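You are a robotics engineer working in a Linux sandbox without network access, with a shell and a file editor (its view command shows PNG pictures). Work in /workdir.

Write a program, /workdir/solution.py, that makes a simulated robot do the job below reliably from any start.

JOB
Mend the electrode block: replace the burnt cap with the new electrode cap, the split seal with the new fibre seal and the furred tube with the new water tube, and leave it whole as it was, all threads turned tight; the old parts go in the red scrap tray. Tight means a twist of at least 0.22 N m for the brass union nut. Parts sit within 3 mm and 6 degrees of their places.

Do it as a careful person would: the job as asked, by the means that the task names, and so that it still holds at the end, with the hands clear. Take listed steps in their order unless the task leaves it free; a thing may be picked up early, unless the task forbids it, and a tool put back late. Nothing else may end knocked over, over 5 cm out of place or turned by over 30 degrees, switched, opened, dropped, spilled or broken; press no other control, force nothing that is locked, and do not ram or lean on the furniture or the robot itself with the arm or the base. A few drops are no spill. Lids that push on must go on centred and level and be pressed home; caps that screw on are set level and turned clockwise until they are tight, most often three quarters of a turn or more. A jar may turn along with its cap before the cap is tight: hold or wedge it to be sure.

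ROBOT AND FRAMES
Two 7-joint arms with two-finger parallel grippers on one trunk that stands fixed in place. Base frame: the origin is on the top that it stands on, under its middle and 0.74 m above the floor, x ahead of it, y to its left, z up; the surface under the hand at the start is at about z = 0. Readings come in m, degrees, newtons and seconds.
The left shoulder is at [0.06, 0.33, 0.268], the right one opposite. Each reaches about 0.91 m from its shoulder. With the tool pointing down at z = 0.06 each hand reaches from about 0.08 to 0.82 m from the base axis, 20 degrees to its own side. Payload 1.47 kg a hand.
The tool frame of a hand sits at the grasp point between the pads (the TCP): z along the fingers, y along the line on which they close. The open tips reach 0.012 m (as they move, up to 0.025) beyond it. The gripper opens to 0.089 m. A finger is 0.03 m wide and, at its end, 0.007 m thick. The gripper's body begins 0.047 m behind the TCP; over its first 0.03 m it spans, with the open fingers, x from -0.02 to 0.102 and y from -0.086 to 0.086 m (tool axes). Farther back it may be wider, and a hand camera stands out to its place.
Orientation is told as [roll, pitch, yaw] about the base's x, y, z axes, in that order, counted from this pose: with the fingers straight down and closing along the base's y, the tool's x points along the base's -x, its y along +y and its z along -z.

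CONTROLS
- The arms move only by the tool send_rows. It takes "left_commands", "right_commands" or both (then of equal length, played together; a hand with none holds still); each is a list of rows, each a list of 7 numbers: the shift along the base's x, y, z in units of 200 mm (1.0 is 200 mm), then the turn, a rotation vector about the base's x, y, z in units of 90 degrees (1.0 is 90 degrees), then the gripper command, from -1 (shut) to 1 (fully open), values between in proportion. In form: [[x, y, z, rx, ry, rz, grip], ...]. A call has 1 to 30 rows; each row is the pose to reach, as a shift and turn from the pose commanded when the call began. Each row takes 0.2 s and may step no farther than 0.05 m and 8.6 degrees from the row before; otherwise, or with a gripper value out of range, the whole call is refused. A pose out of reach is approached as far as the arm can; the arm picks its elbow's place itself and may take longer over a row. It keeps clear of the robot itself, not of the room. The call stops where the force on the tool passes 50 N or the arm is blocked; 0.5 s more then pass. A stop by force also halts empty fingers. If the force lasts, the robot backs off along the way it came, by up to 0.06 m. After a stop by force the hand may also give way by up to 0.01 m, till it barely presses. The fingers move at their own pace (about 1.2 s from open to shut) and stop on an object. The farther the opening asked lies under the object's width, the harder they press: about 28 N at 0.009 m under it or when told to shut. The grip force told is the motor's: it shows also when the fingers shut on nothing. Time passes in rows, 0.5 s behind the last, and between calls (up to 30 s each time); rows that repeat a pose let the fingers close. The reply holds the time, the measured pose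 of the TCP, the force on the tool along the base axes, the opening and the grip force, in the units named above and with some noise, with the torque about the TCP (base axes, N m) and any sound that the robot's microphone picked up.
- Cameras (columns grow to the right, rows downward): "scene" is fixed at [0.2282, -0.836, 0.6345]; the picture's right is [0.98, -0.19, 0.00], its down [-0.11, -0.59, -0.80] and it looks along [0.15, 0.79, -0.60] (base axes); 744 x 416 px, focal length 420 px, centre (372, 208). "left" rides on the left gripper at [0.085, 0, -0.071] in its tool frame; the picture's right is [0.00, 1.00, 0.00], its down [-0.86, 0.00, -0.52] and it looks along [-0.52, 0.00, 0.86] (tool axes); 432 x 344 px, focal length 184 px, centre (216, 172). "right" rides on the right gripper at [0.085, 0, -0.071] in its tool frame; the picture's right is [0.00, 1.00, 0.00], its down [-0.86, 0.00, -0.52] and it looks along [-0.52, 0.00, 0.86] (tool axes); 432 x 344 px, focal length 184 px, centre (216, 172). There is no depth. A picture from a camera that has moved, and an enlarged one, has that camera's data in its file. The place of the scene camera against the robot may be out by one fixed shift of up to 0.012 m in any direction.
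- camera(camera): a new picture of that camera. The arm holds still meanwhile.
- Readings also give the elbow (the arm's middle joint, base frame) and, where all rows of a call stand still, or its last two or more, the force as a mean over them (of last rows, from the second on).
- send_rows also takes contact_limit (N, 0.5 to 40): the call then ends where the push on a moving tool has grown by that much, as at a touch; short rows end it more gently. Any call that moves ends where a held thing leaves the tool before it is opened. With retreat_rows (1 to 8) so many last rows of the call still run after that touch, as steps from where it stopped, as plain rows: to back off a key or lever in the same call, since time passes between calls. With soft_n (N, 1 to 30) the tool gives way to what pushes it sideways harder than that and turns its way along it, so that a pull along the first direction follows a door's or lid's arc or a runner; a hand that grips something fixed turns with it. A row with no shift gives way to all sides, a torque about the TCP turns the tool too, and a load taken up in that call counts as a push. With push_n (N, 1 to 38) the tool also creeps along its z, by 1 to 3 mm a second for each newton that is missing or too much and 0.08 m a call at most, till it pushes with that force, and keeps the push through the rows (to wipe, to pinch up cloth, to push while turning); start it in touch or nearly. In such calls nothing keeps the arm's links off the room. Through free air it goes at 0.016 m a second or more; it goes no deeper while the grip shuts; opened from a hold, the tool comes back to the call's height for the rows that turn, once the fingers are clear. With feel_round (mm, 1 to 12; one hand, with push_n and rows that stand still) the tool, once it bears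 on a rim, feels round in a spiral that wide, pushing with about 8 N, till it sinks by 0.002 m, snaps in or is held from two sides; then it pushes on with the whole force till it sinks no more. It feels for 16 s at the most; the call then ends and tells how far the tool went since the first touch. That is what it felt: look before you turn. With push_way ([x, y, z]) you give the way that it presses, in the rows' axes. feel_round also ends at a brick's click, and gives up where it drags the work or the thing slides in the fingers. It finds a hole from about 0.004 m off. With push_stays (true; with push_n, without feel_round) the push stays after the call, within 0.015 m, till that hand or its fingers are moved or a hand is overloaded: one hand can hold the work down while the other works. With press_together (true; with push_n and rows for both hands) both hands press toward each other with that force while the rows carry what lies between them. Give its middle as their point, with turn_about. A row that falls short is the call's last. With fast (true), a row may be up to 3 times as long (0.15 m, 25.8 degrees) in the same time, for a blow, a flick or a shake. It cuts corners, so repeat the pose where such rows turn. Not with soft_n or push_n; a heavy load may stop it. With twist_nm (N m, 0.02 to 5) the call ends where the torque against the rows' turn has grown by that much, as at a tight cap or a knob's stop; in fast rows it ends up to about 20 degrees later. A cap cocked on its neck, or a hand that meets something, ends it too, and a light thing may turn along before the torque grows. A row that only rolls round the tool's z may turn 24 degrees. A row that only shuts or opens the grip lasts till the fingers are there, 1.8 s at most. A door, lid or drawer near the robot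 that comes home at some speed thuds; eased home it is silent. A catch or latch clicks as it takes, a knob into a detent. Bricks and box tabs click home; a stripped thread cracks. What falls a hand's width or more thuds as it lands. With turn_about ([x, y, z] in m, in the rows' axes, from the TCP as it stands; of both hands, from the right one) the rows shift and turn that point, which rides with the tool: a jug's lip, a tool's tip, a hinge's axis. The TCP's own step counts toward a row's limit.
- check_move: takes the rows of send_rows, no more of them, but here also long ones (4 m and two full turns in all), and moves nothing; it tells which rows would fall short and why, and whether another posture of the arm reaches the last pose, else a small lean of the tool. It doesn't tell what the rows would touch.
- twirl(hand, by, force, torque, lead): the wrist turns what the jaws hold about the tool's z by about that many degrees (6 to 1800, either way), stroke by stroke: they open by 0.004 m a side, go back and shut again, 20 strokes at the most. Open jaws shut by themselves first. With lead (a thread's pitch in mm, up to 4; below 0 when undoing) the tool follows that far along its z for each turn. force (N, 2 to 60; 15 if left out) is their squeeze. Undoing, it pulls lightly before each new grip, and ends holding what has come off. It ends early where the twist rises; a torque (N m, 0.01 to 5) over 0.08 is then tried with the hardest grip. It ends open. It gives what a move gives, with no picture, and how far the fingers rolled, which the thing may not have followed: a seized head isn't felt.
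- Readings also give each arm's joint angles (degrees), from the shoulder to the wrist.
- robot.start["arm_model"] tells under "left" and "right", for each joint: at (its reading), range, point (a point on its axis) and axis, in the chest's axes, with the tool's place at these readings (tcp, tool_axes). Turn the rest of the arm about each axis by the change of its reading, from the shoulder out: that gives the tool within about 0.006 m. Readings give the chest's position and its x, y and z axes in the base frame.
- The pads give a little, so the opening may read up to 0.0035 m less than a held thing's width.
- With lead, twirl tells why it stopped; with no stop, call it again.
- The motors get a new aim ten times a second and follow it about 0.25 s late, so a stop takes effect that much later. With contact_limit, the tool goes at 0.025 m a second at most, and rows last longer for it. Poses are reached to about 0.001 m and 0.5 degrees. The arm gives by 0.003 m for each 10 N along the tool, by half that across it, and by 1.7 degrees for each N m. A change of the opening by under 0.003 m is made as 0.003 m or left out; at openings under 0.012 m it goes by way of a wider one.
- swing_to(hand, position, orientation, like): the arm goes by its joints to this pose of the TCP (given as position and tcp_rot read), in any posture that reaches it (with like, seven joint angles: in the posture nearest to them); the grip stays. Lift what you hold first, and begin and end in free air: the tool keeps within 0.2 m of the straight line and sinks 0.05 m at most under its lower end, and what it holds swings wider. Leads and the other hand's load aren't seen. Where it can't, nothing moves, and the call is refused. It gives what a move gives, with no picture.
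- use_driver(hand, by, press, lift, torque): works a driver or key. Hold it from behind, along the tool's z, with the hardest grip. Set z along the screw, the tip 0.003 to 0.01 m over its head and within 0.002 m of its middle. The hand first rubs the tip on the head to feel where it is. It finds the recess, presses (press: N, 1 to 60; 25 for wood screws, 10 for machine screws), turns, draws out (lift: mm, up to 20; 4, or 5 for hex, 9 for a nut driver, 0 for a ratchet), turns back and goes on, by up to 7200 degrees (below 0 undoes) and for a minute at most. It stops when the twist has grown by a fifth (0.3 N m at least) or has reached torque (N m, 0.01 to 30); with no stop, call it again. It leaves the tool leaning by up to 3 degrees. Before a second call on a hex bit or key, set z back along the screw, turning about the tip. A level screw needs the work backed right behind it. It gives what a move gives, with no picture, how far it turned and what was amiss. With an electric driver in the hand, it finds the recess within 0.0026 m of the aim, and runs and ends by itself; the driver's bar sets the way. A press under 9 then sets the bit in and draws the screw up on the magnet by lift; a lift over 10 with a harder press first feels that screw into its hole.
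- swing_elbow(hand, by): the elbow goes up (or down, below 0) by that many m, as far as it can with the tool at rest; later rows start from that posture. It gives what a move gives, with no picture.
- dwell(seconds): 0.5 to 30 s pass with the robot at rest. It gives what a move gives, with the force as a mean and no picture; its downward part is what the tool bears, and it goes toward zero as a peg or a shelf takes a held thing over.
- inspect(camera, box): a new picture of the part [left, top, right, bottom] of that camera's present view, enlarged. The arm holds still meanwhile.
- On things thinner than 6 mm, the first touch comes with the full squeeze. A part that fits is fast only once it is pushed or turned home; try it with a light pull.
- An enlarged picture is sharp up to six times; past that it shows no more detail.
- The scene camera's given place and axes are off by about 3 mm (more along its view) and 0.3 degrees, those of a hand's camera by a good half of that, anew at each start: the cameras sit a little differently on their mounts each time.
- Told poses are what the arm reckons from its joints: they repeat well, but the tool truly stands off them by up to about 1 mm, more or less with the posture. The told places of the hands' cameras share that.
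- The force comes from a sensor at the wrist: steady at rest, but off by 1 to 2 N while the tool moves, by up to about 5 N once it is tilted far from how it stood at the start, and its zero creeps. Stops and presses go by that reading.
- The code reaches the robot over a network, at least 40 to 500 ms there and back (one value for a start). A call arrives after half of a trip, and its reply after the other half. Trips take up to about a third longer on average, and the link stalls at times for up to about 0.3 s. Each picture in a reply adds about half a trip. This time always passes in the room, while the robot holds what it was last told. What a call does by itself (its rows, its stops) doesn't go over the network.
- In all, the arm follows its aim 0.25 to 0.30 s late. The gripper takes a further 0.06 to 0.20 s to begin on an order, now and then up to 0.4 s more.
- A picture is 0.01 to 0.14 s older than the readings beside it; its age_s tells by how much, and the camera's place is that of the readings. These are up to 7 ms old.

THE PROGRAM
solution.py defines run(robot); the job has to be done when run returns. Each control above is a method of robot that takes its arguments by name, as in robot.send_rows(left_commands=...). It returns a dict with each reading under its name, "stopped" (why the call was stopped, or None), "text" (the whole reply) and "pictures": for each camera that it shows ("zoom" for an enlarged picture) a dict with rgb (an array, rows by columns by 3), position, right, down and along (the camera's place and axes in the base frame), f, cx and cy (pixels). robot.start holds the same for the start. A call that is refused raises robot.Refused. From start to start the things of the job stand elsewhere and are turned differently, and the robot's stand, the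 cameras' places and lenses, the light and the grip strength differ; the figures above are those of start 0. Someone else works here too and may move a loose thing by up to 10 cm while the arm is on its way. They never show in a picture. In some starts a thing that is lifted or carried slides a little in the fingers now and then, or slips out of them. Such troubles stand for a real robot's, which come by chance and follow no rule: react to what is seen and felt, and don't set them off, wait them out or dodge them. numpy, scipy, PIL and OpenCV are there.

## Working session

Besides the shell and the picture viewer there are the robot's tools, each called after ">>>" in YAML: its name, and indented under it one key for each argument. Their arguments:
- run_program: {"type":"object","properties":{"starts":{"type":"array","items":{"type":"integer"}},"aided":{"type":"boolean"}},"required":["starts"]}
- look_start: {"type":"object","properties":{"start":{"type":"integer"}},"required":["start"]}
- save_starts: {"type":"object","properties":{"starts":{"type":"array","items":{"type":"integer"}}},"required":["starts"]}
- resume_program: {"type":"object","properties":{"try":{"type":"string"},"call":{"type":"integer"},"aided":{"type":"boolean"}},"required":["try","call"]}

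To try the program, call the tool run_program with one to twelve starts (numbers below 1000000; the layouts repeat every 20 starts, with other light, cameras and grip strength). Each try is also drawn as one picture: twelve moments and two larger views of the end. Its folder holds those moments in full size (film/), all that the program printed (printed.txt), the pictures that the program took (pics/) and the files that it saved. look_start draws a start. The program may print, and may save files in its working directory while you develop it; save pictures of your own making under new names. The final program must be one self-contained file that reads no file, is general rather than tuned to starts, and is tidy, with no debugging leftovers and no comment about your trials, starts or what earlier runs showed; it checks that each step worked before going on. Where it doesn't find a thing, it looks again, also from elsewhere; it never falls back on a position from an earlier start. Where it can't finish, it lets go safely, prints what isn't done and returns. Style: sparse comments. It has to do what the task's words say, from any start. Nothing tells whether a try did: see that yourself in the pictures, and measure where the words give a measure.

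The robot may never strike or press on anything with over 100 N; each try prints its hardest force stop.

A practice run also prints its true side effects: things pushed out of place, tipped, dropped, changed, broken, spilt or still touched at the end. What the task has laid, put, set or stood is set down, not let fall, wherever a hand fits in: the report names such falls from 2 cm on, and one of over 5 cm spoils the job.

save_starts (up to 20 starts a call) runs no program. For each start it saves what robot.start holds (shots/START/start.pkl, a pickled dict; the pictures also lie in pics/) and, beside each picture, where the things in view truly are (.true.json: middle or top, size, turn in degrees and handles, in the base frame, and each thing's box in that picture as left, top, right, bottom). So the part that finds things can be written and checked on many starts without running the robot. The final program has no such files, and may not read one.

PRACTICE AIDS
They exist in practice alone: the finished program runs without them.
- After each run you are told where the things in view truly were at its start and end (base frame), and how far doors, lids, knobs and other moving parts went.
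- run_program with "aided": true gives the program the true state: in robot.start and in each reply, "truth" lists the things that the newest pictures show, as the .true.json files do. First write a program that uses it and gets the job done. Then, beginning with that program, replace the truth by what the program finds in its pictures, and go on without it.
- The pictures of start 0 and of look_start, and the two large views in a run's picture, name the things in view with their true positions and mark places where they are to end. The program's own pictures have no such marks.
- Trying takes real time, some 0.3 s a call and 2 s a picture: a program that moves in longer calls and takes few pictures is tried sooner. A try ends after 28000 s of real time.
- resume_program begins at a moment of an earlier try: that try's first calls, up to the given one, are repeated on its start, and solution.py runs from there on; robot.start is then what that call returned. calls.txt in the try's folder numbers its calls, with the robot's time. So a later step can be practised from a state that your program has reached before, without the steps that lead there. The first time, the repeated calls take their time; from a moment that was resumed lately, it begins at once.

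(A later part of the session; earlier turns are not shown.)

```bash
cd /workdir && cat src/p4_work.py
```

```text
# Azimuth (outward) and distance from the shoulder, wrist angle and pitch.
LOOKOUTS = [(20, 0.30, 135, 15), (-45, 0.55, 0, 0), (-35, 0.34, -135, 10), (-55, 0.46, -135, 8), (-10, 0.44, 0, 0),
            (-65, 0.30, 0, 0), (-10, 0.30, 0, 0), (45, 0.30, 0, 0)]
TIP_OVER = 45


class Worker:
    """Finding, taking and placing things, with one arm at a time."""

    def __init__(self, robot):
        self.arms = self.left, self.right = Arm(robot, "left"), Arm(robot, "right")
        self.arm, self.bench, self.views = self.right, None, {}

    def swing(self, azimuth, radius, wrist, pitch=0.0, z=0.36):
        arm = self.arm
        p = at_height(arm.shoulder + radius * heading(arm.sign * azimuth), z)
        arm.swing(p, attitude(arm.yaw(p, wrist), pitch))

    def park(self):
        self.swing(65, 0.38, -120, z=0.33)

    def use(self, arm, spot=None):
        """Goes on with that arm, or with the other one if it alone reaches the spot."""
        if spot is not None and not arm.reaches(spot):
            arm = next((other for other in self.arms if other.reaches(spot)), arm)
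        if arm is not self.arm:
            self.park()
        self.arm = arm
        return arm

    def view_from(self, arm, lookout):
        self.use(arm)
        self.swing(*lookout)
        if not arm.held and arm.opening < FULL_OPENING:
            arm.jaws(FULL_OPENING)
        view = arm.look()
        view.earlier = self.views.get((arm, lookout))
        return view

    def look_round(self, arms):
        for lookouts in (LOOKOUTS[:3], LOOKOUTS[3:]):
            for arm, lookout in product(arms, lookouts):
                with suppress(Unreachable):
                    yield self.view_from(arm, lookout)

    def seek(self, find, name, views, arms):
        """The first find in these views, or else in new ones from all round."""
        for view in chain(list(views), self.look_round(arms)):
            for found in find(view):
                return found
        raise Trouble(f"the {name} was not found")

    def overlook(self, point):
        arm = self.arm
        reach = arm.radius(point)
        reach, wrist = (max(reach + 0.05, 0.23), 0) if reach < 0.3 else (min(reach - 0.05, 0.62), -135)
        p = at_height(arm.shoulder + reach * heading(arm.azimuth(point)), 0.22)
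        arm.travel(p, attitude(arm.yaw(p, wrist)))

    def survey(self):
        """Finds the block, the board and the tray. The pictures are kept, to show later what has changed."""
        for key in product(self.arms, LOOKOUTS[:3]):
            with suppress(Unreachable):
                self.views[key] = self.view_from(*key)
        views = list(self.views.values())[::-1]
        sockets = self.seek(find_sockets, "electrode block", views, self.arms)
        holes, small_holes = self.seek(find_board, "parts board", views, self.arms)
        self.bench = Bench(sockets, holes, small_holes, self.seek(find_tray, "scrap tray", views, self.arms[::-1]))
        log('bench', sockets[0] * 1000, holes[0] * 1000, small_holes[0] * 1000, self.bench.tray.middle * 1000)  # dev

    def both_sides(self, p, point, radius, turn=0):
        """Two enlarged views of a point from opposite sides, in which errors of height cancel."""
        arm = self.arm
        wrist = np.copysign(90, arm.wound())
        arm.travel(p, attitude(arm.yaw(p, wrist + turn)))
        view = arm.look(point, radius)
        arm.roll(-2 * arm.sign * wrist)
        return [view, arm.look(point, radius)]

    def calibrate(self, index):
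        """Learns how the hand's camera sits by viewing one electrode from two sides and two heights."""
        arm, socket = self.arm, self.bench.sockets[index]
        arm.opening = 0.06
        sightings = []
        for z in (0.24, 0.165):
            for view in self.both_sides(at_height(socket, z), socket + UP * 0.09, 0.05):
                axes = view.hand[1].T
                ways = [freedoms(np.diag([0.01, 0.01, 0.0003])), freedoms(-0.002 * axes, -0.004 * axes, view.eye)]
                sightings.append(Sighting(ELECTRODE, view, socket, UP, np.vstack(ways)))
        start = np.mean([search(s, 0.014, 2) for s in sightings], axis=0)
        amounts, quality = refine(sightings, start, (0.0012, 0.0012, 0.0008, *BLURS))
        log('calibrate', arm.side, socket * 1000 + amounts[:3] * [10, 10, .3], amounts[3:6] * 2, amounts[6:] * 0.23, round(quality, 2))  # dev
        if quality < 0.35:
            raise Trouble("the electrodes could not be measured")
        arm.mount = arm.mount + amounts[3:] * np.repeat([0.002, 0.004], 3)
        self.bench.sockets += amounts[:3] * [0.01, 0.01, 0]

    def measure_socket(self, index):
        socket = self.bench.sockets[index]
        self.arm.opening = 0.054
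        fit = locate(ELECTRODE, self.both_sides(at_height(socket, 0.165), socket + UP * 0.087, 0.053), socket, UP, lift=0.001)
        if fit.quality < 0.3:
            raise Trouble("an electrode could not be measured")
        self.bench.correct(index, fit.origin)

    def crowding(self, p, R, opening):
        """How tight a pose is; with a leaning tool the wrist, the forearm and any strain count too."""
        limbs = self.arm.limbs(p, R) if R[2, 2] > -0.94 else []
        return self.bench.crowding(p, R, opening, limbs or []) + 5 * (limbs is None)

    def stance(self, point, cost, up=-UP):
        """The attitude of least cost in which the hand can work at the point, with the tool's way up pointing up."""
        arm = self.arm

        def option(wrist):
            R = arm.lean(point) @ attitude(arm.yaw(point, wrist)) @ aligning(up, -UP)
            if not arm.held:
                R = aligning(R[:, 1], unit(R[:, 1] * [1, 1, 0])) @ R
            reach = arm.radius(point - 0.2 * R[:, 2])
            strain = max(NEAR - reach, reach - FAR, 0) * 50 + max(abs(wrist) - 135, 0) / 50
            return cost(R) + strain + abs(wrist + 120) / 1000, wrist, R
        widest = 160 if arm.held or NEAR - 0.02 < arm.radius(point) < FAR + 0.01 else 30
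        return min(map(option, range(-widest, widest + 1, 5)))[2]

    def peer(self, point):
        """Brings the empty hand over the point, turned to where it has most room."""
        self.hover(point, self.stance(point, lambda R: self.crowding(point - R[:, 2] * 0.025, R, self.arm.opening)))

    def hover(self, tips, R):
        arm, p = self.arm, tips - R[:, 2] * 0.085
        if R[2, 2] > -0.8 > arm.R[2, 2]:
            arm.travel(arm.aloft(p), attitude(angles(R)[0]))
        arm.travel(p, R)

    def picture(self, shape, origin, axis, margin):
        return self.arm.look(origin + axis * (shape.low + shape.high) / 2, shape.radius + 0.35 * (shape.high - shape.low) + margin)

    def sidelong(self, point, yaw, within):
        """Whether there is room to come at the point with the tool leaning far over."""
        R = attitude(yaw, TIP_OVER)
        p = at_height(point, max(point[2], 0.012))
        return all(self.crowding(p - back * R[:, 2], R, 0.054) < within for back in (0.02, 0.085))

    def clearing(self, taker):
        """A new spot and an attitude in which to set the held part down, such that the taker can go on with it."""
        arm = self.arm
        foot, up = arm.rest()
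        spots = sorted(self.bench.free_spots({arm, taker})[::3], key=lambda spot: abs(apart(spot, arm.p) - 0.08))
        for (now, later), spot, wrist in product([(0.02, 0.02), (0.3, 0.3), (0.3, np.inf)], spots, range(-135, 136, 15)):
            R = attitude(arm.yaw(spot, wrist)) @ aligning(up, -UP)
            axis = R @ arm.grasp[1]
            yaw = bearing(axis) if axis[2] > -0.8 else arm.yaw(spot, wrist)
            if self.crowding(spot - R @ foot, R, 0.05) < now and (
                    axis[2] > 0.8 or taker is not arm or all(self.sidelong(spot, yaw + off, later) for off in (0, -12, 12))):
                return spot, R
        raise Trouble("there is no room to stand a part up")

    def attack(self, part):
        """The attitude in which to take the part as it lies: leaning far over where it can be stood up from there."""
        arm, bench, axis = self.arm, self.bench, part.axis
        arm.opening = part.width + 0.016
        if axis[2] < 0.8 and not part.worn and not part.missed:
            yaws = bearing(axis) + np.arange(0, 360, 15 if axis[2] < -0.8 else 180 if part.kind.reversible else 360)
            for yaw in sorted(yaws, key=lambda yaw: abs(abs(arm.wrist(part.origin, yaw)) - 100)):
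                if self.sidelong(part.middle(), yaw, 0.5):
                    return attitude(yaw, TIP_OVER)
        across = bench.inward if part.kind is SEAL and abs(part.origin[2] - BAR_TOP) < 0.003 else axis

        def cost(R):
            tips = bench.foothold(part, R, arm.opening)
            return (self.crowding(tips - R[:, 2] * tip_reach(part.width), R, arm.opening) + 500 * tips[2]
                    + 30 * (R[:, 1] @ across) ** 2 + sum(3 * (R[:, 1] @ way) ** 16 for way in part.missed))
        return self.stance(part.hold(), cost)

    def approach(self, part):
        """Brings the open hand before the part, in another way if the first is out of reach."""
        R = self.attack(part)
        try:
            self.hover(part.hold(), R)
        except Unreachable:
            part.missed.append(R[:, 1])
            R = self.attack(part)
            self.hover(part.hold(), R)
        return R

    def confirm(self, part, origin, axis=UP):
        """Looks closely for the part in about this pose; gives the attitude in which to grip it, or None."""
        floor = min(self.bench.level(origin), origin[2] + 0.033) if axis[2] > 0.99 else -1.0
        guess = copy(part)
        for _ in range(2):
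            guess.origin, guess.axis = origin, axis
            R = self.approach(guess)
            view = self.picture(part.shape, origin, axis, 0.012)
            fit = locate(part.shape, [view], origin, axis, floor - 0.001)
            body = part.shape.body(fit.origin, fit.axis)
            log('   colour', part.name, round(view.share(part.colour, body[body[:, 2] > floor]), 2))  # dev
            if fit.quality < 0.35 or view.share(part.colour, body[body[:, 2] > floor]) < 0.4:
                return None
            if apart(fit.origin, origin) < 0.005:
                part.origin, part.axis = fit.origin, fit.axis
                return R
            origin, axis = fit.origin, fit.axis

    def leads(self, part):
        """Where the part may be: where it was last, wherever something like it shows, and where it would be hidden."""
        bench, views = self.bench, list(self.views.values())
        last = part.middle() if part.origin is not None else next(iter(part.places), None)
        nooks = [bench.behind(along, 0.055) for along in np.linspace(-0.14, 0.14, 6)]

        def nearest(spots):
            return sorted(spots, key=lambda spot: spot[0] if last is None else apart(spot, last))
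        if last is not None:
            views, nooks = [], nooks + [last + 0.055 * heading(degrees) for degrees in range(0, 360, 60)]
            yield last
            with suppress(Unreachable):
                self.overlook(last)
                views.append(self.arm.look(at_height(last, bench.level(last)), 0.12))
        for view in chain(views, self.look_round(sorted(self.arms, key=lambda arm: arm is not self.arm))):
            yield from nearest(bench.patches(view, part))
        yield from nearest(nooks)

    def examine(self, part, spot, turn):
        """Looks for the part near the spot, however it lies; gives the attitude in which to grip it, or None."""
        self.arm.opening, spot = 0.06, at_height(spot, self.bench.level(spot) + part.shape.radius)
        if apart(spot, self.bench.tray.middle) < 0.13:
            self.overlook(self.bench.tray.middle)
            self.bench.tray = next(find_tray(self.arm.look()), self.bench.tray)
        fit = self.bench.recognise(part, self.both_sides(self.arm.aloft(spot), spot, 0.045 + part.shape.high / 2, turn), spot)
        R = fit and self.confirm(part, fit.origin, fit.axis)
        if R is None and fit and fit.quality > 0.76:  # Something may hide it from the close view.
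            part.origin, part.axis = fit.origin, fit.axis
            R = self.approach(part)
        return R

    def find(self, part, arm):
        """Tries the places where the part should stand, then those where it may lie; gives the attitude to grip it in."""
        for turn in (0, 45):
            examined = []
            for count, spot in enumerate(chain(part.places, self.leads(part))):
                if any(apart(spot, other) < 0.025 for other in examined):
                    continue
                self.use(arm, spot)
                with suppress(Unreachable):
                    if count < len(part.places):
                        R = self.confirm(part, spot)
                    else:
                        examined.append(spot)
                        R = self.examine(part, spot, turn)
                    if R is not None:
                        return R
        raise Missing(f"the {part.name} was not found")

    def fetch(self, part, arm):
        """Takes the part up, wherever it is by now; a good one that has fallen over is first stood up again."""
        self.bench.loose.discard(part)
        for _ in range(8):
            if not self.arm.held:
                self.grip(part, self.find(part, arm))
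            if self.arm is arm and (part.worn or not part.fallen):
                return
            spot, way = self.clearing(arm)
            self.lower(spot, lambda R: 100 * np.sum((R - way) ** 2))
            self.let_go(spot)
        raise Trouble(f"the {part.name} could not be stood up")

    def rake(self, part):
        """Rolls or drags the part away from what it lies against, with the fingers shut."""
        arm, bench, top = self.arm, self.bench, at_height(part.middle(), part.top())
        solids = [solid for solid in bench.floors() + bench.obstacles() if solid[5] > part.middle()[2]]
        nearest = min(solids, key=lambda solid: bench.aside(top, solid) + (solid[5] < top[2]))
        ways = [heading(degrees) for degrees in range(0, 360, 5)]
        off = max(ways, key=lambda way: bench.aside(top + 0.002 * way, nearest))
        away = max(ways, key=lambda way: bench.room(top + np.outer([0.01, 0.02, 0.03, 0.04, 0.05], way), solids).sum()
                   - 0.12 * abs(way @ part.axis))
        tips = top + off * max(0.017 - part.shape.radius, 0) + 0.003 * (away - off * (away @ off))
        arm.opening = 0
        R = self.stance(tips, lambda R: self.crowding(tips - R[:, 2] * tip_reach(0), R, 0) + 30 * (R[:, 1] @ off) ** 2)
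        self.hover(tips, R)
        for stroke in (0.006, 0.012, 0.024):
            arm.move(tips - R[:, 2] * tip_reach(0) + UP * 0.007, step=0.005, contact_limit=6)
            arm.feel(-UP * 0.01, 2.5, step=0.002)
            arm.send([(away * shift, np.zeros(3)) for shift in np.linspace(0, stroke, 10)], push_n=3, push_way=[0, 0, -1])
            log('NOTE', 'rake', part.name, top * 1000, off, away, (arm.p + R[:, 2] * tip_reach(0)) * 1000, arm.force)  # dev
            arm.move(arm.p + UP * 0.01, step=0.005)

    def grip(self, part, R):
        arm, reach = self.arm, tip_reach(part.width)
        tips = self.bench.foothold(part, R, arm.opening)
        lowest = tips[2] - 0.016 * abs(R[2, 0])
        if lowest > max(part.middle()[2], part.hold()[2], self.bench.level(part.middle()) + 0.002) + 0.001:
            self.rake(part)
            raise Trouble(f"the {part.name} lay too close to a wall")
        p = tips - R[:, 2] * reach
        part.missed.append(R[:, 1])
        over = p + UP * (max(part.top(), TRAY_RIM) - tips[2] + 0.008 + 0.015 * abs(R[2, 0]))
        if any(arm.move(goal, R, step=0.005, contact_limit=6) for goal in (over, p)) and arm.p[2] - p[2] > 0.003:
            if len(part.missed) > 1 and not self.bench.fixes(part):
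                self.hover(part.hold(), R)
                self.rake(part)
            raise Trouble(f"the fingers met something at the {part.name}")
        arm.settle(at_height(p, arm.p[2]) if arm.stop else p, R, within=0.0006)
        if part.kind is SEAL and (len(part.missed) > 1 or tips[2] > part.hold()[2] + 0.0005):
            arm.feel(-UP * 0.0015, 2.5, step=0.0005)
        arm.jaws(part.kind.squeeze)
        log('grip', part.name, arm.width, arm.squeeze, part.axis, angles(R))  # dev
        if not arm.grips(part):
            arm.jaws(part.width + 0.016)
            raise Trouble(f"the {part.name} was not between the fingers")
        axis = unit(arm.R.T @ part.axis * [1, 0, 1])
        origin = arm.R.T @ (part.hold() - arm.p) * [1, 0, 1] - axis * (part.axis @ (part.hold() - part.origin))
        if part.kind.reversible and axis[2] > 0:
            origin, axis = origin + axis * part.shape.high, -axis
        arm.held, arm.grasp, part.fallen = part, (origin, axis), part.axis[2] < 0.8
        part.places = [] if part.fallen else [part.origin]
        arm.move(arm.p + UP * 0.02, step=0.005)
        part.missed = []

    def regard(self):
        """Measures how the held part sits in the fingers; it may have slid down or swung."""
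        arm, part = self.arm, self.arm.held
        origin, axis = arm.p + arm.R @ arm.grasp[0], arm.R @ arm.grasp[1]
        view = self.picture(part.shape, origin - UP * 0.004, axis, 0.01)
        x, y, z = arm.R.T
        guesses = [(0, 0.0005), (0.004, 0.0005), (0.008, 0.0005), (0.012, 0.0005), (0, 0.004), (0.006, 0.004)]
        guesses += [(slid, 0.0005) for slid in np.arange(0.016, part.shape.high - part.kind.grip, 0.004)]
        fits = []
        for slid, loose in guesses:
            if slid > 0.012 and max(fit.quality for fit in fits) > 0.45:
                break
            ways = freedoms([0.003 * UP, loose * x, 0.0005 * y], [0.05 * y, 0.01 * x], arm.p + 0.016 * z)
            sighting = Sighting(part.shape, view, origin - UP * slid, axis, ways[[0, 3, 1, 2, 4]])
            amounts, quality = refine([sighting], search(sighting, 0.003, 2 if loose < 0.001 else 3))
            fits.append(Fit(*sighting.pose(amounts), quality - 0.05 * (slid > 0) - 0.08 * (loose > 0.001)))
        fit = max(fits, key=lambda fit: fit.quality)
        log('regard', part.name, 'was', arm.grasp[0] * 1000, np.degrees(arm.grasp[1][:2]), 'seen', arm.R.T @ (fit.origin - arm.p) * 1000, np.degrees(arm.R.T @ fit.axis)[:2], 'q', np.array([f.quality for f in fits]))  # dev
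        if np.linalg.norm(fit.origin - origin) > 0.0025 or fit.quality < 0.45: log('NOTE', 'slid', part.name, arm.R.T @ (fit.origin - origin) * 1000, np.degrees(arm.R.T @ fit.axis)[:2], round(fit.quality, 2))  # dev
        if fit.quality > 0.35:
            arm.grasp = arm.R.T @ (fit.origin - arm.p), arm.R.T @ fit.axis

    def underside(self):
        return self.arm.p + self.arm.R @ self.arm.rest()[0]

    def carry(self, point, height, wish=lambda R: 0.0):
        """Brings the held part to that height over the point, ready to be set down."""
        arm = self.arm
        foot, up = arm.rest()
        R = self.stance(point, lambda R: self.crowding(point - R @ foot, R, arm.held.width + 0.012) + wish(R), up)
        arm.travel(point + UP * height - R @ foot, R)

    def let_go(self, place):
        arm, part = self.arm, self.arm.held
        arm.held = None
        part.follow(arm)
        part.places = [place] if part.axis[2] > 0.9 else []
        arm.jaws(part.width + 0.012)

    def insert(self, seat, entry, slack=0.003):
        """Lowers the held part into its seat; where it catches, it is eased in, then felt in, then looked at anew."""
        arm, part = self.arm, self.arm.held
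        part.places.append(seat)
        aids = [] if part.kind is SEAL else [dict(force=6, rows=2, feel_round=4)]
        if part.kind not in (SEAL, TUBE):
            aids.insert(0, dict(force=8, soft_n=1))
        for _ in range(3):
            self.carry(seat, entry + 0.014)
            self.regard()
            R = aligning(arm.R @ arm.grasp[1], UP) @ arm.R
            arm.settle(seat + UP * entry, R, arm.grasp[0])
            arm.feel(-UP * (entry + 0.004), 2.5)
            for aid in [None] + aids:
                if aid:
                    arm.press(**aid)
                log('insert', part.name, aid, (self.underside() - seat) * 1000)  # dev
                if self.underside()[2] - seat[2] < slack:
                    return self.let_go(seat)
            arm.move(arm.p + UP * (seat[2] + entry + 0.005 - self.underside()[2]), step=0.005)
        raise Trouble(f"the {part.name} did not go in")

    def lower(self, spot, wish=lambda R: 0.0):
        """Brings the held part down until it rests."""
        arm = self.arm
        self.carry(spot, 0.022, wish)
        touched = arm.feel(-UP * 0.022, 2.5, step=0.004) or arm.feel(-UP * 0.012, 2.5, step=0.002)
        if abs(self.underside()[2] - spot[2]) > 0.0025: log('NOTE', 'lowered', arm.held.name, touched, (self.underside() - spot) * 1000)  # dev
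        log('lower', arm.held.name, touched, (self.underside() - spot) * 1000)  # dev
        if not touched and self.underside()[2] > spot[2]:
            raise Trouble(f"the {arm.held.name} could not be set down")

    def set_aside(self):
        part, spot = self.arm.held, min(self.bench.free_spots([self.arm]), key=lambda spot: apart(spot, self.arm.p))
        self.lower(spot)
        self.let_go(spot)
        self.bench.loose.add(part)

    def persist(self, step, tries=3):
        for left in reversed(range(tries)):
            try:
                return step()
            except Trouble as trouble:
                if not left or isinstance(trouble, Missing):
                    raise
                print(f"Trying again: {trouble}.")

    def catch(self, part):
        """After a slip the fingers shut again. They keep a part that they caught in the air, and open otherwise."""
        arm = self.arm
        part.follow(arm)
        arm.call("dwell", seconds=1.5)
        log('SLIP', part.name, part.origin * 1000, arm.width, arm.squeeze)  # dev
        arm.look()  # dev
        if arm.grips(part) and all(apart(place, part.origin) > 0.005 for place in part.places):
            arm.held = part
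            return self.regard()
        part.places = [place for place in part.places if apart(place, part.origin) < 0.03]
        arm.jaws(part.width + 0.012)

    def transfer(self, part, arm, deliver):
        """Takes the part and delivers it; one that is lost is found again, one that is held badly is taken anew."""
        def attempt():
            try:
                try:
                    self.fetch(part, arm)
                    deliver()
                finally:
                    if self.arm.held:
                        self.set_aside()
                        part.places = []
            except Slipped:
                self.catch(part)
                raise
        self.persist(attempt, 10)
```

```bash
cd /workdir && cat src/p5_job.py src/dev_hook.py tmp/e10.py tmp/rs.py tmp/e11.py
```

```text
STROKE = 300


class Job(Worker):
    def __init__(self, robot):
        super().__init__(robot)
        self.todo = ["burnt cap", "split seal", "furred tube"]
        self.lost, self.unfinished, self.rack = [], None, None

    def scrap(self):
        """Sets the held part down on the floor of the tray, which may have been moved with what lies in it."""
        arm, bench, part = self.arm, self.bench, self.arm.held
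        for _ in range(3):
            self.overlook(bench.tray.middle)
            bench.tray = self.seek(find_tray, "scrap tray", [arm.look()], [arm])
            spot = bench.tray_spot(arm)
            self.lower(spot)
            before = spot + 0.024 * np.array([heading(bearing(arm.R[:, 0]) + a) for a in range(-50, 51, 5)])
            red = arm.look().share(SHADED_RED, before)
            log('red', red, spot * 1000)  # dev
            if red > 0.5 and self.underside()[2] < TRAY_FLOOR + 0.01:
                self.let_go(spot)
                return bench.loose.add(part)
            part.follow(arm)
            bench.loose.add(copy(part))
        raise Trouble("the hand did not come down in the scrap tray")

    def discard(self, name, kind, colour, seat):
        """Takes a worn part to the tray. If it is lost on the way, the mending goes on without it."""
        part = Part(name, kind, colour, [seat], worn=True)
        try:
            self.transfer(part, self.right, self.scrap)
        except Trouble:
            if self.arm.held or part.places:
                raise
            self.lost.append(name)

    def seated(self, part, seat, slack):
        return self.confirm(part, seat) is not None and apart(part.origin, seat) < slack

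    def fit_cap(self, seat):
        arm, cap = self.arm, self.arm.held
        arm.sounds.clear()
        self.insert(seat, CAP.entry, 0.004)
        top = seat + UP * (CAP.shape.high + tip_reach(0))
        arm.travel(top + UP * 0.012, attitude(angles(arm.R)[0]))
        arm.jaws(0)
        for force in (22, 30):
            arm.press(force, 16, soft_n=2)
            log('press', arm.force, (arm.p - top) * 1000)  # dev
            arm.move(arm.p + UP * 0.02)
            if any("snap" in sound for sound in arm.sounds):
                break
        else:
            raise Trouble("the cap did not snap on")
        if not self.seated(cap, seat, 0.002):
            raise Trouble("the cap is not on its shank")

    def change_cap(self):
        bench = self.bench
        index = int(np.argmax([sum(view.share(BURNT, CAP.shape.body(socket + UP * CAP.seat, UP)) for view in self.views.values())
                               for socket in bench.sockets]))
        self.use(self.right)
        self.persist(lambda: self.calibrate(index))
        self.discard("burnt cap", CAP, BURNT, bench.sockets[index] + UP * CAP.seat)
        self.use(self.left)
        self.persist(lambda: self.calibrate(index + 1 if index < 3 else 2))
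        self.persist(lambda: self.measure_socket(index))
        self.transfer(Part("new cap", CAP, COPPER), self.left, lambda: self.fit_cap(bench.sockets[index] + UP * CAP.seat))
        self.todo.remove("burnt cap")

    def grip(self, part, R):
        socket = min(self.bench.sockets, key=lambda socket: apart(socket, part.origin))
        if part.kind is NUT and apart(socket, part.origin) < 0.006 and part.origin[2] < 0.08:
            return self.unscrew(part, socket)
        super().grip(part, R)

    def wind(self, wrist):
        """Turns the open hand to the start of its strokes. With the elbow up at their middle, it stays clear."""
        self.arm.roll_to(0, opening=0.048)
        self.arm.straighten(0.05)
        self.arm.roll_to(wrist)

    def unscrew(self, nut, socket):
        arm, depth = self.arm, NUT.grip + tip_reach(NUT.width)
        p = at_height(socket, NUT.seat + depth)
        arm.move(at_height(p, 0.12))
        self.wind(-STROKE / 2)
        if arm.move(p, step=0.005, contact_limit=6):
            raise Trouble("the fingers met something at the nut")
        for stroke in range(8):
            arm.settle(at_height(p, arm.p[2]), attitude(angles(arm.R)[0]), within=0.0012 if stroke else 0.0005)
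            arm.roll(STROKE, rise=THREAD_PITCH * STROKE / 360, opening=0)
            log('undo', stroke, arm.force, arm.torque, arm.width, arm.joints)  # dev
            here = arm.p
            if stroke >= 3 and not arm.feel(UP * 0.007, 4, step=0.002):
                arm.held, arm.grasp = nut, (UP * depth, -UP)
                nut.places = [socket + UP * (NUT.seat + THREAD_LENGTH)]
                return
            if stroke >= 3:
                arm.move(here)
            arm.roll_to(-STROKE / 2, opening=0.048)
        raise Trouble("the nut did not come off")

    def tighten(self, socket):
        arm = self.arm
        p = at_height(socket, NUT.seat + NUT.grip + tip_reach(NUT.width))
        self.wind(STROKE / 2)
        rest = np.mean([arm.idle_twist() for _ in range(5)])
        for stroke in range(8):
            arm.settle(p, attitude(angles(arm.R)[0]), within=0.0008)
            arm.jaws(0.0335)
            stopped = arm.roll(-STROKE, rise=-THREAD_PITCH * STROKE / 360, twist_nm=0.08)
            log('screw', stroke, stopped, arm.joints[6], arm.force, arm.torque, arm.width, arm.squeeze)  # dev
            if stopped:
                arm.jaws(0)
                twists = [0.0] * 3
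                while len(twists) < 25 and arm.joints[6] > -168 and np.mean(twists[-3:]) < 0.34:
                    arm.roll(-2)
                    twists.append(arm.torque[2] - rest)
                    if len(twists) > 8 and max(twists[-3:]) < 0.07:
                        break
                log('twists', np.array(twists))  # dev
                if np.convolve(twists, np.ones(3) / 3).max() > 0.29:
                    return arm.jaws(0.048)
            arm.roll_to(STROKE / 2, opening=0.048)
        raise Trouble("the nut did not get tight")

    def fit_nut(self, socket):
        nut, seat = self.arm.held, socket + UP * NUT.seat
        self.insert(seat + UP * THREAD_LENGTH, NUT.entry)
        nut.places.append(seat)
        self.tighten(socket)
        if not self.seated(nut, seat, 0.002):
            raise Trouble("the nut is not down on its seat")

    def find_rack(self, near):
        """The floor of an empty big hole in the parts board, in which a shank can wait."""
        hole = min(self.bench.holes, key=lambda hole: apart(hole, near))
        self.peer(hole + UP * 0.02)
        fit = locate(HOLE, [self.picture(HOLE, hole, UP, 0.012)], hole, UP)
        if fit.quality < 0.3:
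            raise Trouble("the parts board could not be measured")
        return at_height(fit.origin, HOLE_FLOOR)

    def service(self, index):
        """Opens a socket, renews what is worn in it and closes it again."""
        arm, bench = self.use(self.left), self.bench
        socket = bench.sockets[index]
        if self.rack is None:
            self.rack = self.persist(lambda: self.find_rack(socket))
        self.persist(lambda: self.measure_socket(index))
        nut = Part("nut", NUT, BRASS, [socket + UP * NUT.seat])
        shank = Part("shank", SHANK, COPPER, [socket + UP * SHANK.seat])
        seal = Part("seal", SEAL, BLUE, [socket + UP * SEAL.seat])
        tube = Part("tube", TUBE, STEEL, [socket + UP * TUBE.seat])
        self.unfinished = index
        self.transfer(nut, arm, self.set_aside)
        bench.open = index
        self.transfer(shank, arm, lambda: self.insert(self.rack, 0.017, 0.005))
        bench.loose.add(shank)
        self.use(self.right)
        self.arm.opening = 0.046
        self.persist(lambda: self.peer(seal.places[0]))
        view = self.arm.look(socket + UP * 0.07, 0.03)
        for part, name, colour, spares in ((seal, "split seal", BROWN, []),
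                                           (tube, "furred tube", OLIVE, [at_height(h, HOLE_FLOOR) for h in bench.small_holes])):
            seat = socket + UP * part.kind.seat
            body = part.shape.body(seat, UP)
            body = body[body[:, 2] > SEAL.seat + 0.008 * (part is tube)]
            log('worn?', name, view.share(colour, body), view.share(part.colour, body))  # dev
            if name in self.todo and view.share(colour, body) > view.share(part.colour, body):
                self.discard(name, part.kind, colour, seat)
                part.places = spares
                self.transfer(part, arm, lambda: self.insert(seat, part.kind.entry, 0.004))
                self.todo.remove(name)
        self.use(arm)
        for part in (tube, seal):
            seat = socket + UP * part.kind.seat
            for _ in range(3):
                if self.seated(part, seat, 0.0014 if part is seal else 0.003):
                    break
                self.transfer(part, arm, lambda: self.insert(seat, part.kind.entry, 0.004))
        self.transfer(shank, arm, lambda: self.insert(socket + UP * SHANK.seat, SHANK.entry))
        bench.open = None
        self.transfer(nut, arm, lambda: self.fit_nut(socket))
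        self.unfinished = None

    def check_caps(self):
        """Puts back a cap that has come off on the way."""
        for index, socket in enumerate(self.bench.sockets):
            cap = Part("cap", CAP, COPPER)
            arm = self.use(self.left if self.left.radius(socket) < FAR else self.right)
            if self.persist(lambda: self.seated(cap, socket + UP * CAP.seat, 0.005)):
                continue
            self.persist(lambda: self.measure_socket(index))
            if not self.persist(lambda: self.seated(cap, socket + UP * CAP.seat, 0.005)):
                cap.origin = socket + UP * CAP.seat
                self.transfer(cap, arm, lambda: self.fit_cap(socket + UP * CAP.seat))

    def mend(self):
        self.survey()
        self.change_cap()
        for index in (1, 2, 3, 0):
            if self.todo:
                self.service(index)
        if self.todo:
            raise Trouble("no worn part was found")
        self.check_caps()

    def withdraw(self):
        """Sets down what is still held, lets go and takes the hand clear."""
        arm = self.arm
        if arm.held:
            with suppress(Trouble):
                self.set_aside()
        if arm.held:
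            arm.held = None
            with suppress(Trouble):
                arm.feel(-UP * arm.p[2], 3, step=0.005)
        with suppress(Trouble):
            arm.jaws(min(arm.width + 0.01, FULL_OPENING))
            self.park()

    def report(self):
        for name in self.todo:
            print(f"Not done: the {name} is not replaced.")
        for name in self.lost:
            print(f"Not done: the {name} is not set down in the scrap tray.")
        if self.unfinished is not None:
            print(f"Not done: socket {self.unfinished + 1} is not closed and tight.")


def run(robot):
    job = Job(robot)
    try:
        job.mend()
        print("The block is mended.")
    except Trouble as trouble:
        print(f"Stopped: {trouble}.")
    finally:
        job.withdraw()
        job.report()


import pickle, sys
np.set_printoptions(precision=2, suppress=True, linewidth=200)
DEV = dict(n=0, truth=None, clock=0, calls=0)
_look, _read = Arm.look, Arm.read
def look(self, point=None, radius=0.03):
    v = _look(self, point, radius)
    name = sys._getframe(1).f_code.co_name
    if name.startswith('<') or name == 'picture': name = sys._getframe(2).f_code.co_name
    r = DEV['reply']; pic = r['pictures']['zoom' if point is not None else self.side]
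    pickle.dump(dict(pic, name=name, side=self.side, p=self.p, R=self.R, width=self.width, truth=r.get('truth'), P=point, joints=self.joints,
                     mount=self.mount, white=v.white, held=self.held and self.held.name, grasp=self.grasp, call=DEV['calls']), open(f"{DEV['n']:03d}_{name}.pkl", 'wb'))
    DEV['n'] += 1; DEV['truth'] = r.get('truth')
    return v
Arm.look = look
def log(*a):
    line = ' '.join(map(str, (f"[{DEV['clock']:.0f}s c{DEV['calls']} p{DEV['n'] - 1}]", *a)))
    open('log.txt', 'a').write(line + '\n')
    if str(a[0]) in ('SLIP', 'NOTE') or DEV.get('loud'): print(line[:260])
class Spy:
    def __init__(self, robot): self.r, self.start, self.Refused = robot, robot.start, robot.Refused
    def __getattr__(self, name):
        def call(**k):
            DEV['calls'] += 1
            r = DEV['reply'] = getattr(self.r, name)(**k)
            if name == "check_move": return r
            DEV['clock'] = r.get('clock', DEV['clock'])
            extra = [l[:200] for l in r['text'].split('\n') if l.startswith('heard') or 'short' in l or 'left the tool' in l or 'blocked' in l]
            if extra: log(name, extra)
            side = k.get('hand') or k.get('camera') or ('left' if 'left_commands' in k else 'right')
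            rows = k.get(side + '_commands')
            g = lambda n: np.array(r[f'{side}_{n}'], float)
            if name not in ('camera', 'inspect'): open('moves.txt', 'a').write(' '.join(map(str, (DEV['calls'], f"{DEV['clock']:.1f}", side[0], sys._getframe(2).f_code.co_name + '<' + sys._getframe(3).f_code.co_name + '<' + sys._getframe(4).f_code.co_name + '<' + sys._getframe(5).f_code.co_name,
                (len(rows), np.array(rows[-1][:3]) * 200) if rows else name, {a: b for a, b in k.items() if 'commands' not in a and a not in ('like', 'position', 'orientation', 'hand')}, '->', g('position') * 1000, g('tcp_rot'), 'F', g('wrist_force'), 'w', g('gripper_width'), g('grip_force'), 'j', g('joint angles').round().astype(int), (r['stopped'] or '')[:90]))).replace('array', '') + '\n')
            return r
        return call
_run = run
def run(robot):
    if 'arm_model' not in robot.start: robot.start['arm_model'] = pickle.load(open('/workdir/shots/0/start.pkl', 'rb'))['arm_model']
    DEV['start'] = robot.start
    pickle.dump(dict(robot.start), open('start.pickle', 'wb'))
    _run(Spy(robot))
_survey = Worker.survey
def survey(self):
    _survey(self); b = self.bench
    pickle.dump((b.sockets, b.holes, b.small_holes, tuple(b.tray), None, None), open('bench.pkl', 'wb'))
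Worker.survey = survey

# own drops: opens the fingers at a random row of some carries
_follow = Arm.follow
DROPS = dict(rng=None, seen=set(), count=0)
def follow(self, poses, **options):
    part = self.held
    if DROPS['rng'] is None: DROPS['rng'] = np.random.default_rng(int(self.first_view.rgb.sum()) + SEED)
    rng, job = DROPS['rng'], DROPS['job']
    key = part and (part.name, job.unfinished, DROPS['leg'])
    if part and len(poses) > 7 and not options and key not in DROPS['seen']:
        DROPS['seen'].add(key)
        if rng.random() < CHANCE.get(part.name, 0.5):
            k = int(rng.integers(2, len(poses) - 1))
            _follow(self, poses[:k - 1])
            self.held, self.opening = None, part.width + 0.012
            _follow(self, poses[k - 1:k + 1])
            self.jaws(0)
            raise Slipped(f"own drop of the {part.name}")
    return _follow(self, poses, **options)
Arm.follow = follow
_transfer = Worker.transfer
def transfer(self, part, arm, deliver):
    DROPS['leg'] = DROPS.get('leg', 0) + 1
    _transfer(self, part, arm, deliver)
Worker.transfer = transfer
_init = Job.__init__
def init(self, robot): DROPS['job'] = self; _init(self, robot)
Job.__init__ = init
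_grip = Worker.grip
def grip(self, part, R):
    if part.axis[2] < 0.8: log('NOTE', 'take', part.name, (part.middle() * 1000).round(), part.axis, angles(R).round())
    _grip(self, part, R)
Worker.grip = grip
CHANCE = {'nut': 0.3, 'shank': 0.3, 'tube': 0.7, 'seal': 0.7, 'new cap': 0.7}
SEED = 4

# resume helper: rebuilds the job's memory from an earlier try's folder
import glob, pickle, types
def restore(robot, folder, call):
    n = int(folder.split('start')[1]); f = f'/workdir/runs/{folder}/start.pickle'
    job = Job(types.SimpleNamespace(start=pickle.load(open(f if glob.glob(f) else f'/workdir/shots/{n % 20}/start.pkl', 'rb'))))
    for arm in job.arms: arm.robot = robot; arm.read(robot.start)
    s, h, sh, tray, _, _ = pickle.load(open(f'/workdir/runs/{folder}/bench.pkl', 'rb'))
    job.bench = Bench(s, h, sh, Blob(*tray))
    pics = [pickle.load(open(f, 'rb')) for f in sorted(glob.glob(f'/workdir/runs/{folder}/[0-9]*.pkl'))]
    pics = [p for p in pics if p['call'] <= call]
    for arm in job.arms:
        mine = [p for p in pics if p['side'] == arm.side]
        arm.first_view.white = mine[0]['white']; arm.mount = mine[-1]['mount']; arm.opening = 0 if arm.squeeze > 15 else arm.width
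    for key, p in zip(product(job.arms, LOOKOUTS[:3]), pics):
        job.views[key] = View(p, types.SimpleNamespace(p=p['p'], R=p['R'], width=p['width'], mount=p['mount']), p['white'])
    return job
def placed(job, name, kind, colour, origin, axis=UP):
    part = Part(name, kind, colour, [np.array(origin)]); part.origin, part.axis = np.array(origin), np.array(axis); job.bench.loose.add(part); return part

def run(robot):
    t = robot.start['clock']
    if t < 110:
        job = restore(robot, '053_start6', 37); job.arm = job.right; job.bench.sockets += np.array([.3497, .2057, 0]) - job.bench.sockets[0]
        part = Part('burnt cap', CAP, BURNT, [], worn=True); part.origin = np.array([.365, .020, .17])
        job.transfer(part, job.right, job.scrap)
    else:
        one = t > 850
        job = restore(robot, *(('053_start1', 474) if one else ('053_start8', 457))); job.arm = job.left if one else job.right
        job.bench.sockets += np.array([.3995, .1552, 0]) - job.bench.sockets[0]; job.bench.open = 2
        job.arm = job.left
        placed(job, 'nut', NUT, BRASS, [.282, .012, 0]); placed(job, 'shank', SHANK, COPPER, [.372, .2884, .006] if one else [.5186, .3303, .006])
        part = Part('tube', TUBE, STEEL, []); part.origin = np.array([.3768, .3008, .151] if one else [.400, .0168, .153])
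        job.transfer(part, job.left, lambda: job.insert(job.bench.sockets[2] + UP * TUBE.seat, TUBE.entry, .004))
    job.withdraw()
```

```bash
cd /workdir && cat src/p1_arm.py
```

```text
"""Mends the electrode block: a new cap on socket 1, a new seal in 2 and a new tube in 3."""
from collections import namedtuple
from contextlib import suppress
from copy import copy
from itertools import chain, combinations, product

import cv2
import numpy as np
from scipy import ndimage
from scipy.spatial.transform import Rotation

UP = np.array([0.0, 0.0, 1.0])
DOWN = np.diag([-1.0, 1.0, -1.0])
STILL = np.zeros(3), np.zeros(3)
FULL_OPENING = 0.0888
CAMERA_CORNER = np.array([0.102, 0.0, -0.047])
NEAR, FAR = 0.225, 0.675

Blob = namedtuple("Blob", "middle length width heading")
Fit = namedtuple("Fit", "origin axis quality")


class Trouble(Exception):
    """A step did not work."""


class Unreachable(Trouble):
    """The arm cannot get to a pose."""


class Missing(Trouble):
    """A part is nowhere to be seen."""


class Slipped(Trouble):
    """The fingers have lost their hold on the part."""


def unit(v):
    return v / np.linalg.norm(v, axis=-1, keepdims=True)


def wrap(degrees):
    return (degrees + 180) % 360 - 180


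def heading(degrees):
    return np.array([np.cos(np.radians(degrees)), np.sin(np.radians(degrees)), 0.0])


def bearing(v):
    return np.degrees(np.arctan2(v[1], v[0]))


def at_height(p, z):
    return np.array([p[0], p[1], z])


def apart(a, b):
    return np.linalg.norm(np.asarray(a)[..., :2] - np.asarray(b)[..., :2], axis=-1)


def turned(vector):
    return Rotation.from_rotvec(vector).as_matrix()


def aligning(a, b):
    """The least turn that takes one direction into another."""
    normal = np.cross(a, b)
    return turned(normal * np.arctan2(np.linalg.norm(normal), a @ b) / max(np.linalg.norm(normal), 1e-9))


def attitude(yaw, pitch=0.0, roll=0.0):
    return Rotation.from_euler("xyz", [roll, pitch, yaw], degrees=True).as_matrix() @ DOWN


def angles(R):
    """Yaw, pitch and roll of a tool attitude."""
    return Rotation.from_matrix(R @ DOWN.T).as_euler("xyz", degrees=True)[::-1]


def tip_reach(opening):
    """How far the fingertips stand beyond the TCP."""
    return np.interp(opening, [0, 0.008, 0.02, 0.03, 0.038, 0.046, 0.06, 0.075, FULL_OPENING],
                     [0.0244, 0.0252, 0.0254, 0.0252, 0.0244, 0.0235, 0.021, 0.0174, 0.0127])


class Arm:
    def __init__(self, robot, side):
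        self.robot, self.side = robot, side
        self.sign = 1 if side == "left" else -1
        self.model = {k: np.array(v, float) for k, v in robot.start["arm_model"][side].items()}
        self.chest = np.array(robot.start["chest position"])
        self.shoulder = self.model["point"][0] + self.chest
        self.opening = FULL_OPENING
        self.held, self.grasp = None, None
        self.mount, self.sounds = np.zeros(6), []
        self.read(robot.start)
        self.first_view = View(robot.start["pictures"][side], self)

    def read(self, reply):
        def value(name):
            return np.array(reply[f"{self.side}_{name}"], float)
        self.p, self.R = value("position"), attitude(*value("tcp_rot")[::-1])
        self.force, self.torque = value("wrist_force"), value("wrist_torque")
        self.width, self.squeeze = float(value("gripper_width")), float(value("grip_force"))
        self.joints, self.elbow = value("joint angles"), value("elbow")
        self.stop = reply["stopped"] or ""
        self.sounds += [line for line in reply["text"].splitlines() if line.startswith("heard")]

    def call(self, control, **arguments):
        try:
            self.read(getattr(self.robot, control)(**arguments))
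        except self.robot.Refused as refusal:
            raise Unreachable(f"the {self.side} arm refused a move ({refusal})") from None
        if self.held and ("left the tool" in self.stop or not self.grips(self.held)):
            part, self.held = self.held, None
            raise Slipped(f"the {part.name} slipped")

    def grips(self, part):
        return self.squeeze > 2 and -0.005 < self.width - part.width < 0.002

    def azimuth(self, p):
        return bearing(p - self.shoulder)

    def radius(self, p):
        return apart(p, self.shoulder)

    def reaches(self, p):
        """Whether the hand gets there without meeting the other arm's base."""
        return (self.radius(p) < FAR + 0.06) & (apart(p, self.shoulder * [1, -1, 1]) > 0.27)

    def wrist(self, p, yaw):
        """The last joint's angle for this yaw, with the elbow up; its range ends at 175 degrees."""
        return wrap(180 + self.sign * (yaw - self.azimuth(p)))

    def wound(self):
        """The present wrist angle, which can pass 180 degrees when the elbow gives way."""
        return self.joints[6] + wrap(self.wrist(self.p, angles(self.R)[0]) - self.joints[6])

    def yaw(self, p, wrist):
        return self.azimuth(p) + self.sign * (wrist - 180)

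    def straighten(self, within=0.1):
        """Raises an elbow that has wandered to one side, where it would meet the trunk."""
        if abs((self.elbow - self.shoulder) @ heading(self.azimuth(self.p) + 90)) > within:
            self.call("swing_elbow", hand=self.side, by=0.2)

    def forward(self, joints):
        R, shift, axes, points = np.eye(3), np.zeros(3), [], []
        for axis, point, angle in zip(self.model["axis"], self.model["point"], np.radians(joints - self.model["at"])):
            axes.append(R @ axis)
            points.append(R @ point + shift)
            step = turned(unit(axis) * angle)
            shift, R = shift + R @ (point - step @ point), R @ step
        p = R @ self.model["tcp"] + shift
        jacobian = np.vstack([np.cross(axes, p - np.array(points)).T, np.transpose(axes)])
        return p + self.chest, R @ self.model["tool_axes"].T, jacobian, points + self.chest

    def posture(self, p, R):
        """Joint angles with the elbow up, or None where these do not reach the pose."""
        joints = np.array([-self.sign * self.azimuth(p), 0, 0, 120, 0, 60, self.wrist(p, angles(R)[0])])
        free = [0, 1, 3, 4, 5, 6]
        for _ in range(60):
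            here, axes, J, _ = self.forward(joints)
            error = np.r_[p - here, Rotation.from_matrix(R @ axes.T).as_rotvec()]
            if np.linalg.norm(error) < 2e-4:
                joints[6] = wrap(joints[6])
                low, high = self.model["range"].T
                return joints if np.all((joints > low + 1) & (joints < high - 1)) else None
            J = J[:, free]
            joints[free] += np.clip(np.degrees(J.T @ np.linalg.solve(J @ J.T + 1e-4 * np.eye(6), error)), -15, 15)
        return None

    def limbs(self, p, R):
        """Balls round the wrist and the forearm, or None where the pose strains the arm."""
        joints = self.posture(p, R)
        if joints is None or abs(joints[4]) > 90 or joints[5] < 30 or abs(joints[6]) > 165:
            return None
        elbow, wrist = self.forward(joints)[3][3:5]
        if self.radius(wrist) < 0.16 or not self.reaches(wrist):
            return None
        return [np.r_[wrist + (elbow - wrist) * t, 0.065] for t in (0, 0.2, 0.4)]

    def swing(self, p, R):
        """Goes by the joints to a pose high over the bench, in stages if it is far round, and ends with the elbow up."""
        if self.p[2] < 0.2:
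            self.move(at_height(self.aloft(self.p), 0.22))
        poses = self.arc((self.p, self.R), (p, R))
        stages = int(abs(self.azimuth(p) - self.azimuth(self.p)) / 100) + 1
        for stage in range(1, stages + 1):
            p, R = poses[len(poses) * stage // stages - 1]
            like = self.posture(p, R)
            options = {} if like is None else {"like": like.tolist()}
            self.call("swing_to", hand=self.side, position=p.tolist(), orientation=angles(R)[::-1].tolist(), **options)

    def send(self, steps, **options):
        """Plays (shift in m, turn in degrees) steps, each counted from the present pose."""
        grip = float(np.clip(2 * self.opening / FULL_OPENING - 1, -1, 1))
        rows = [[*map(float, np.divide(shift, 0.2)), *map(float, np.divide(turn, 90)), grip] for shift, turn in steps]
        self.call("send_rows", **{f"{self.side}_commands": rows}, **options)
        return bool(self.stop)

    def follow(self, poses, **options):
        """Runs through the poses and tells whether something stopped the arm."""
        for first in range(0, len(poses), 30):
            steps = [(p - self.p, Rotation.from_matrix(R @ self.R.T).as_rotvec(degrees=True))
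                     for p, R in poses[first:first + 30]]
            if self.send(steps, **options):
                return True
        return False

    def line(self, start, end, step):
        (p0, R0), (p1, R1) = start, end
        turn = Rotation.from_matrix(R1 @ R0.T).as_rotvec()
        count = int(max(1, np.ceil(np.linalg.norm(p1 - p0) / step), np.ceil(np.degrees(np.linalg.norm(turn)) / 8)))
        return [(p0 + (p1 - p0) * t, turned(turn * t) @ R0) for t in np.arange(1, count + 1) / count]

    def move(self, p, R=None, step=0.03, **options):
        return self.follow(self.line((self.p, self.R), (p, self.R if R is None else R), step), **options)

    def arc(self, start, end):
        """Poses round the shoulder that keep the last joint within its range."""
        def polar(p, R):
            yaw, pitch, roll = angles(R)
            return np.array([self.azimuth(p), self.radius(p), p[2], self.wrist(p, yaw), pitch, roll])

        def pose(v):
            p = at_height(self.shoulder + v[1] * heading(v[0]), v[2])
            return p, attitude(self.yaw(p, v[3]), v[4], v[5])
        a, b = polar(*start), polar(*end)
        a[3] = self.wound() + wrap(a[3] - self.wound())
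        d = b - a
        length = np.linalg.norm([np.radians(d[0]) * max(a[1], b[1]), d[1], d[2]])
        turn = np.linalg.norm([d[0] + self.sign * d[3], d[4], d[5]])
        count = int(max(1, np.ceil(length / 0.04), np.ceil(turn / 8)))
        return [pose(a + d * t) for t in np.arange(1, count + 1) / count]

    def lean(self, p):
        """The tilt that lets the tool reach a point close to its own base or far from it."""
        degrees = np.interp(self.radius(p), [0.09, NEAR, FAR, 0.82], [30, 0, 0, -30])
        return turned(heading(self.azimuth(p) + 90) * np.radians(degrees))

    def aloft(self, p):
        """The point over p from which the hand and its load pass above everything."""
        hang = max(self.rest()[0][2] if self.held else 0.0, -self.R[2] @ CAMERA_CORNER, 0.026)
        radius = np.clip(self.radius(p), NEAR - 0.025, FAR + 0.01)
        return at_height(self.shoulder + radius * heading(self.azimuth(p)), max(p[2], 0.152 + hang))

    def rest(self):
        """In the tool's frame: the point under the held part as it is to be set down, and the way that is then up.

        Where the camera would meet the table first, the part is left tilted a little and rights itself.
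        """
        (origin, axis), shape = self.grasp, self.held.shape
        up = axis if axis[2] < -0.5 else -axis if axis[2] > 0.9 else unit(axis * axis[2] - UP)
        while True:
            foot = origin + axis * shape.high / 2 - up * shape.depth(aligning(up, UP) @ axis)
            if (CAMERA_CORNER - foot) @ up > 0.006:
                return foot, up
            up = unit(up - 0.03 * UP)

    def travel(self, p, R):
        """Goes to the pose over the top of everything."""
        here, rise, over = (self.p, self.R), (self.aloft(self.p), self.R), (self.aloft(p), R)
        if apart(p, self.p) < 0.02 and self.askew(R) < 17:
            stopped = self.move(p, R, 0.025)
        elif self.joints[5] < 0 or not self.held and self.p[2] > 0.25 and abs(self.azimuth(p) - self.azimuth(self.p)) > 45:
            stopped = self.swing_down(p, R)
        else:
            self.straighten()
            stopped = self.follow(self.line(here, rise, 0.025) + self.arc(rise, over) + self.line(over, (p, R), 0.03))
        if not stopped and not self.at(p, R) and np.linalg.norm(self.p - p) < 0.015:
            stopped = self.move(p, R)
        if not stopped and not self.at(p, R):
            log('NOTE', 'short', self.p * 1000, p * 1000, self.joints)  # dev
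            stopped = self.swing_down(p, R)
        if stopped or not self.at(p, R):
            raise Unreachable(f"the {self.side} arm did not get to {np.round(p, 3)}")
        self.straighten()

    def swing_down(self, p, R):
        over = self.aloft(p)
        self.swing(over + UP * max(0.23 - over[2], 0.04 if self.held else 0), R)
        return self.follow(self.line((self.p, self.R), (over, R), 0.03) + self.line((over, R), (p, R), 0.03))

    def at(self, p, R):
        return np.linalg.norm(self.p - p) < 0.006 and self.askew(R) < 3

    def askew(self, R):
        return np.degrees(Rotation.from_matrix(R @ self.R.T).magnitude())

    def settle(self, target, R, point=(0, 0, 0), within=0.0005):
        """Brings a point of the tool exactly to the target."""
        for _ in range(4):
            aim = R if self.askew(R) > 0.7 else self.R
            if aim is self.R and np.abs(target - self.p - aim @ point).max() < within:
                return
            self.move(target - aim @ point, aim)

    def feel(self, shift, limit=3.0, step=0.003):
        """Moves until something is touched and tells whether it was."""
        return self.move(self.p + shift, step=step, contact_limit=limit)

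    def press(self, force, rows=8, **options):
        self.send([STILL] * rows, push_n=force, push_way=[0, 0, -1], **options)

    def roll(self, degrees, rise=0.0, opening=None, **options):
        """Turns the tool about its own axis, counter-clockwise seen from above, once the jaws are set."""
        count, back = int(abs(degrees) / 23) + 1, -self.R[:, 2]
        steps = [(back * rise * t, back * degrees * t) for t in np.arange(1, count + 1) / count]
        if opening is not None:
            self.opening, steps = opening, [STILL] + steps
        return self.send(steps, **options)

    def roll_to(self, wrist, **options):
        return self.roll(self.sign * (wrist - self.wound()), **options)

    def idle_twist(self):
        self.call("dwell", seconds=0.5)
        return self.torque[2]

    def jaws(self, opening):
        self.opening = opening
        self.send([STILL])

    def look(self, point=None, radius=0.03):
        """A wide picture, or an enlarged one of what lies within the radius of a point."""
        if point is None:
            return View(self.robot.camera(camera=self.side)["pictures"][self.side], self, self.first_view.white)
        view = self.first_view
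        p, R, _ = view.hand
        point = p + R @ self.R.T @ (point - self.p)
        size = np.array(view.rgb.shape[1::-1])
        half = size * np.clip(view.f * radius / ((point - view.eye) @ view.axes[2]) / size[1], 1 / 12, 1 / 2)
        middle = np.clip(view.project(point), half, size - half)
        box = np.round(np.r_[middle - half, middle + half]).astype(int).tolist()
        return View(self.robot.inspect(camera=self.side, box=box)["pictures"]["zoom"], self, view.white)
```

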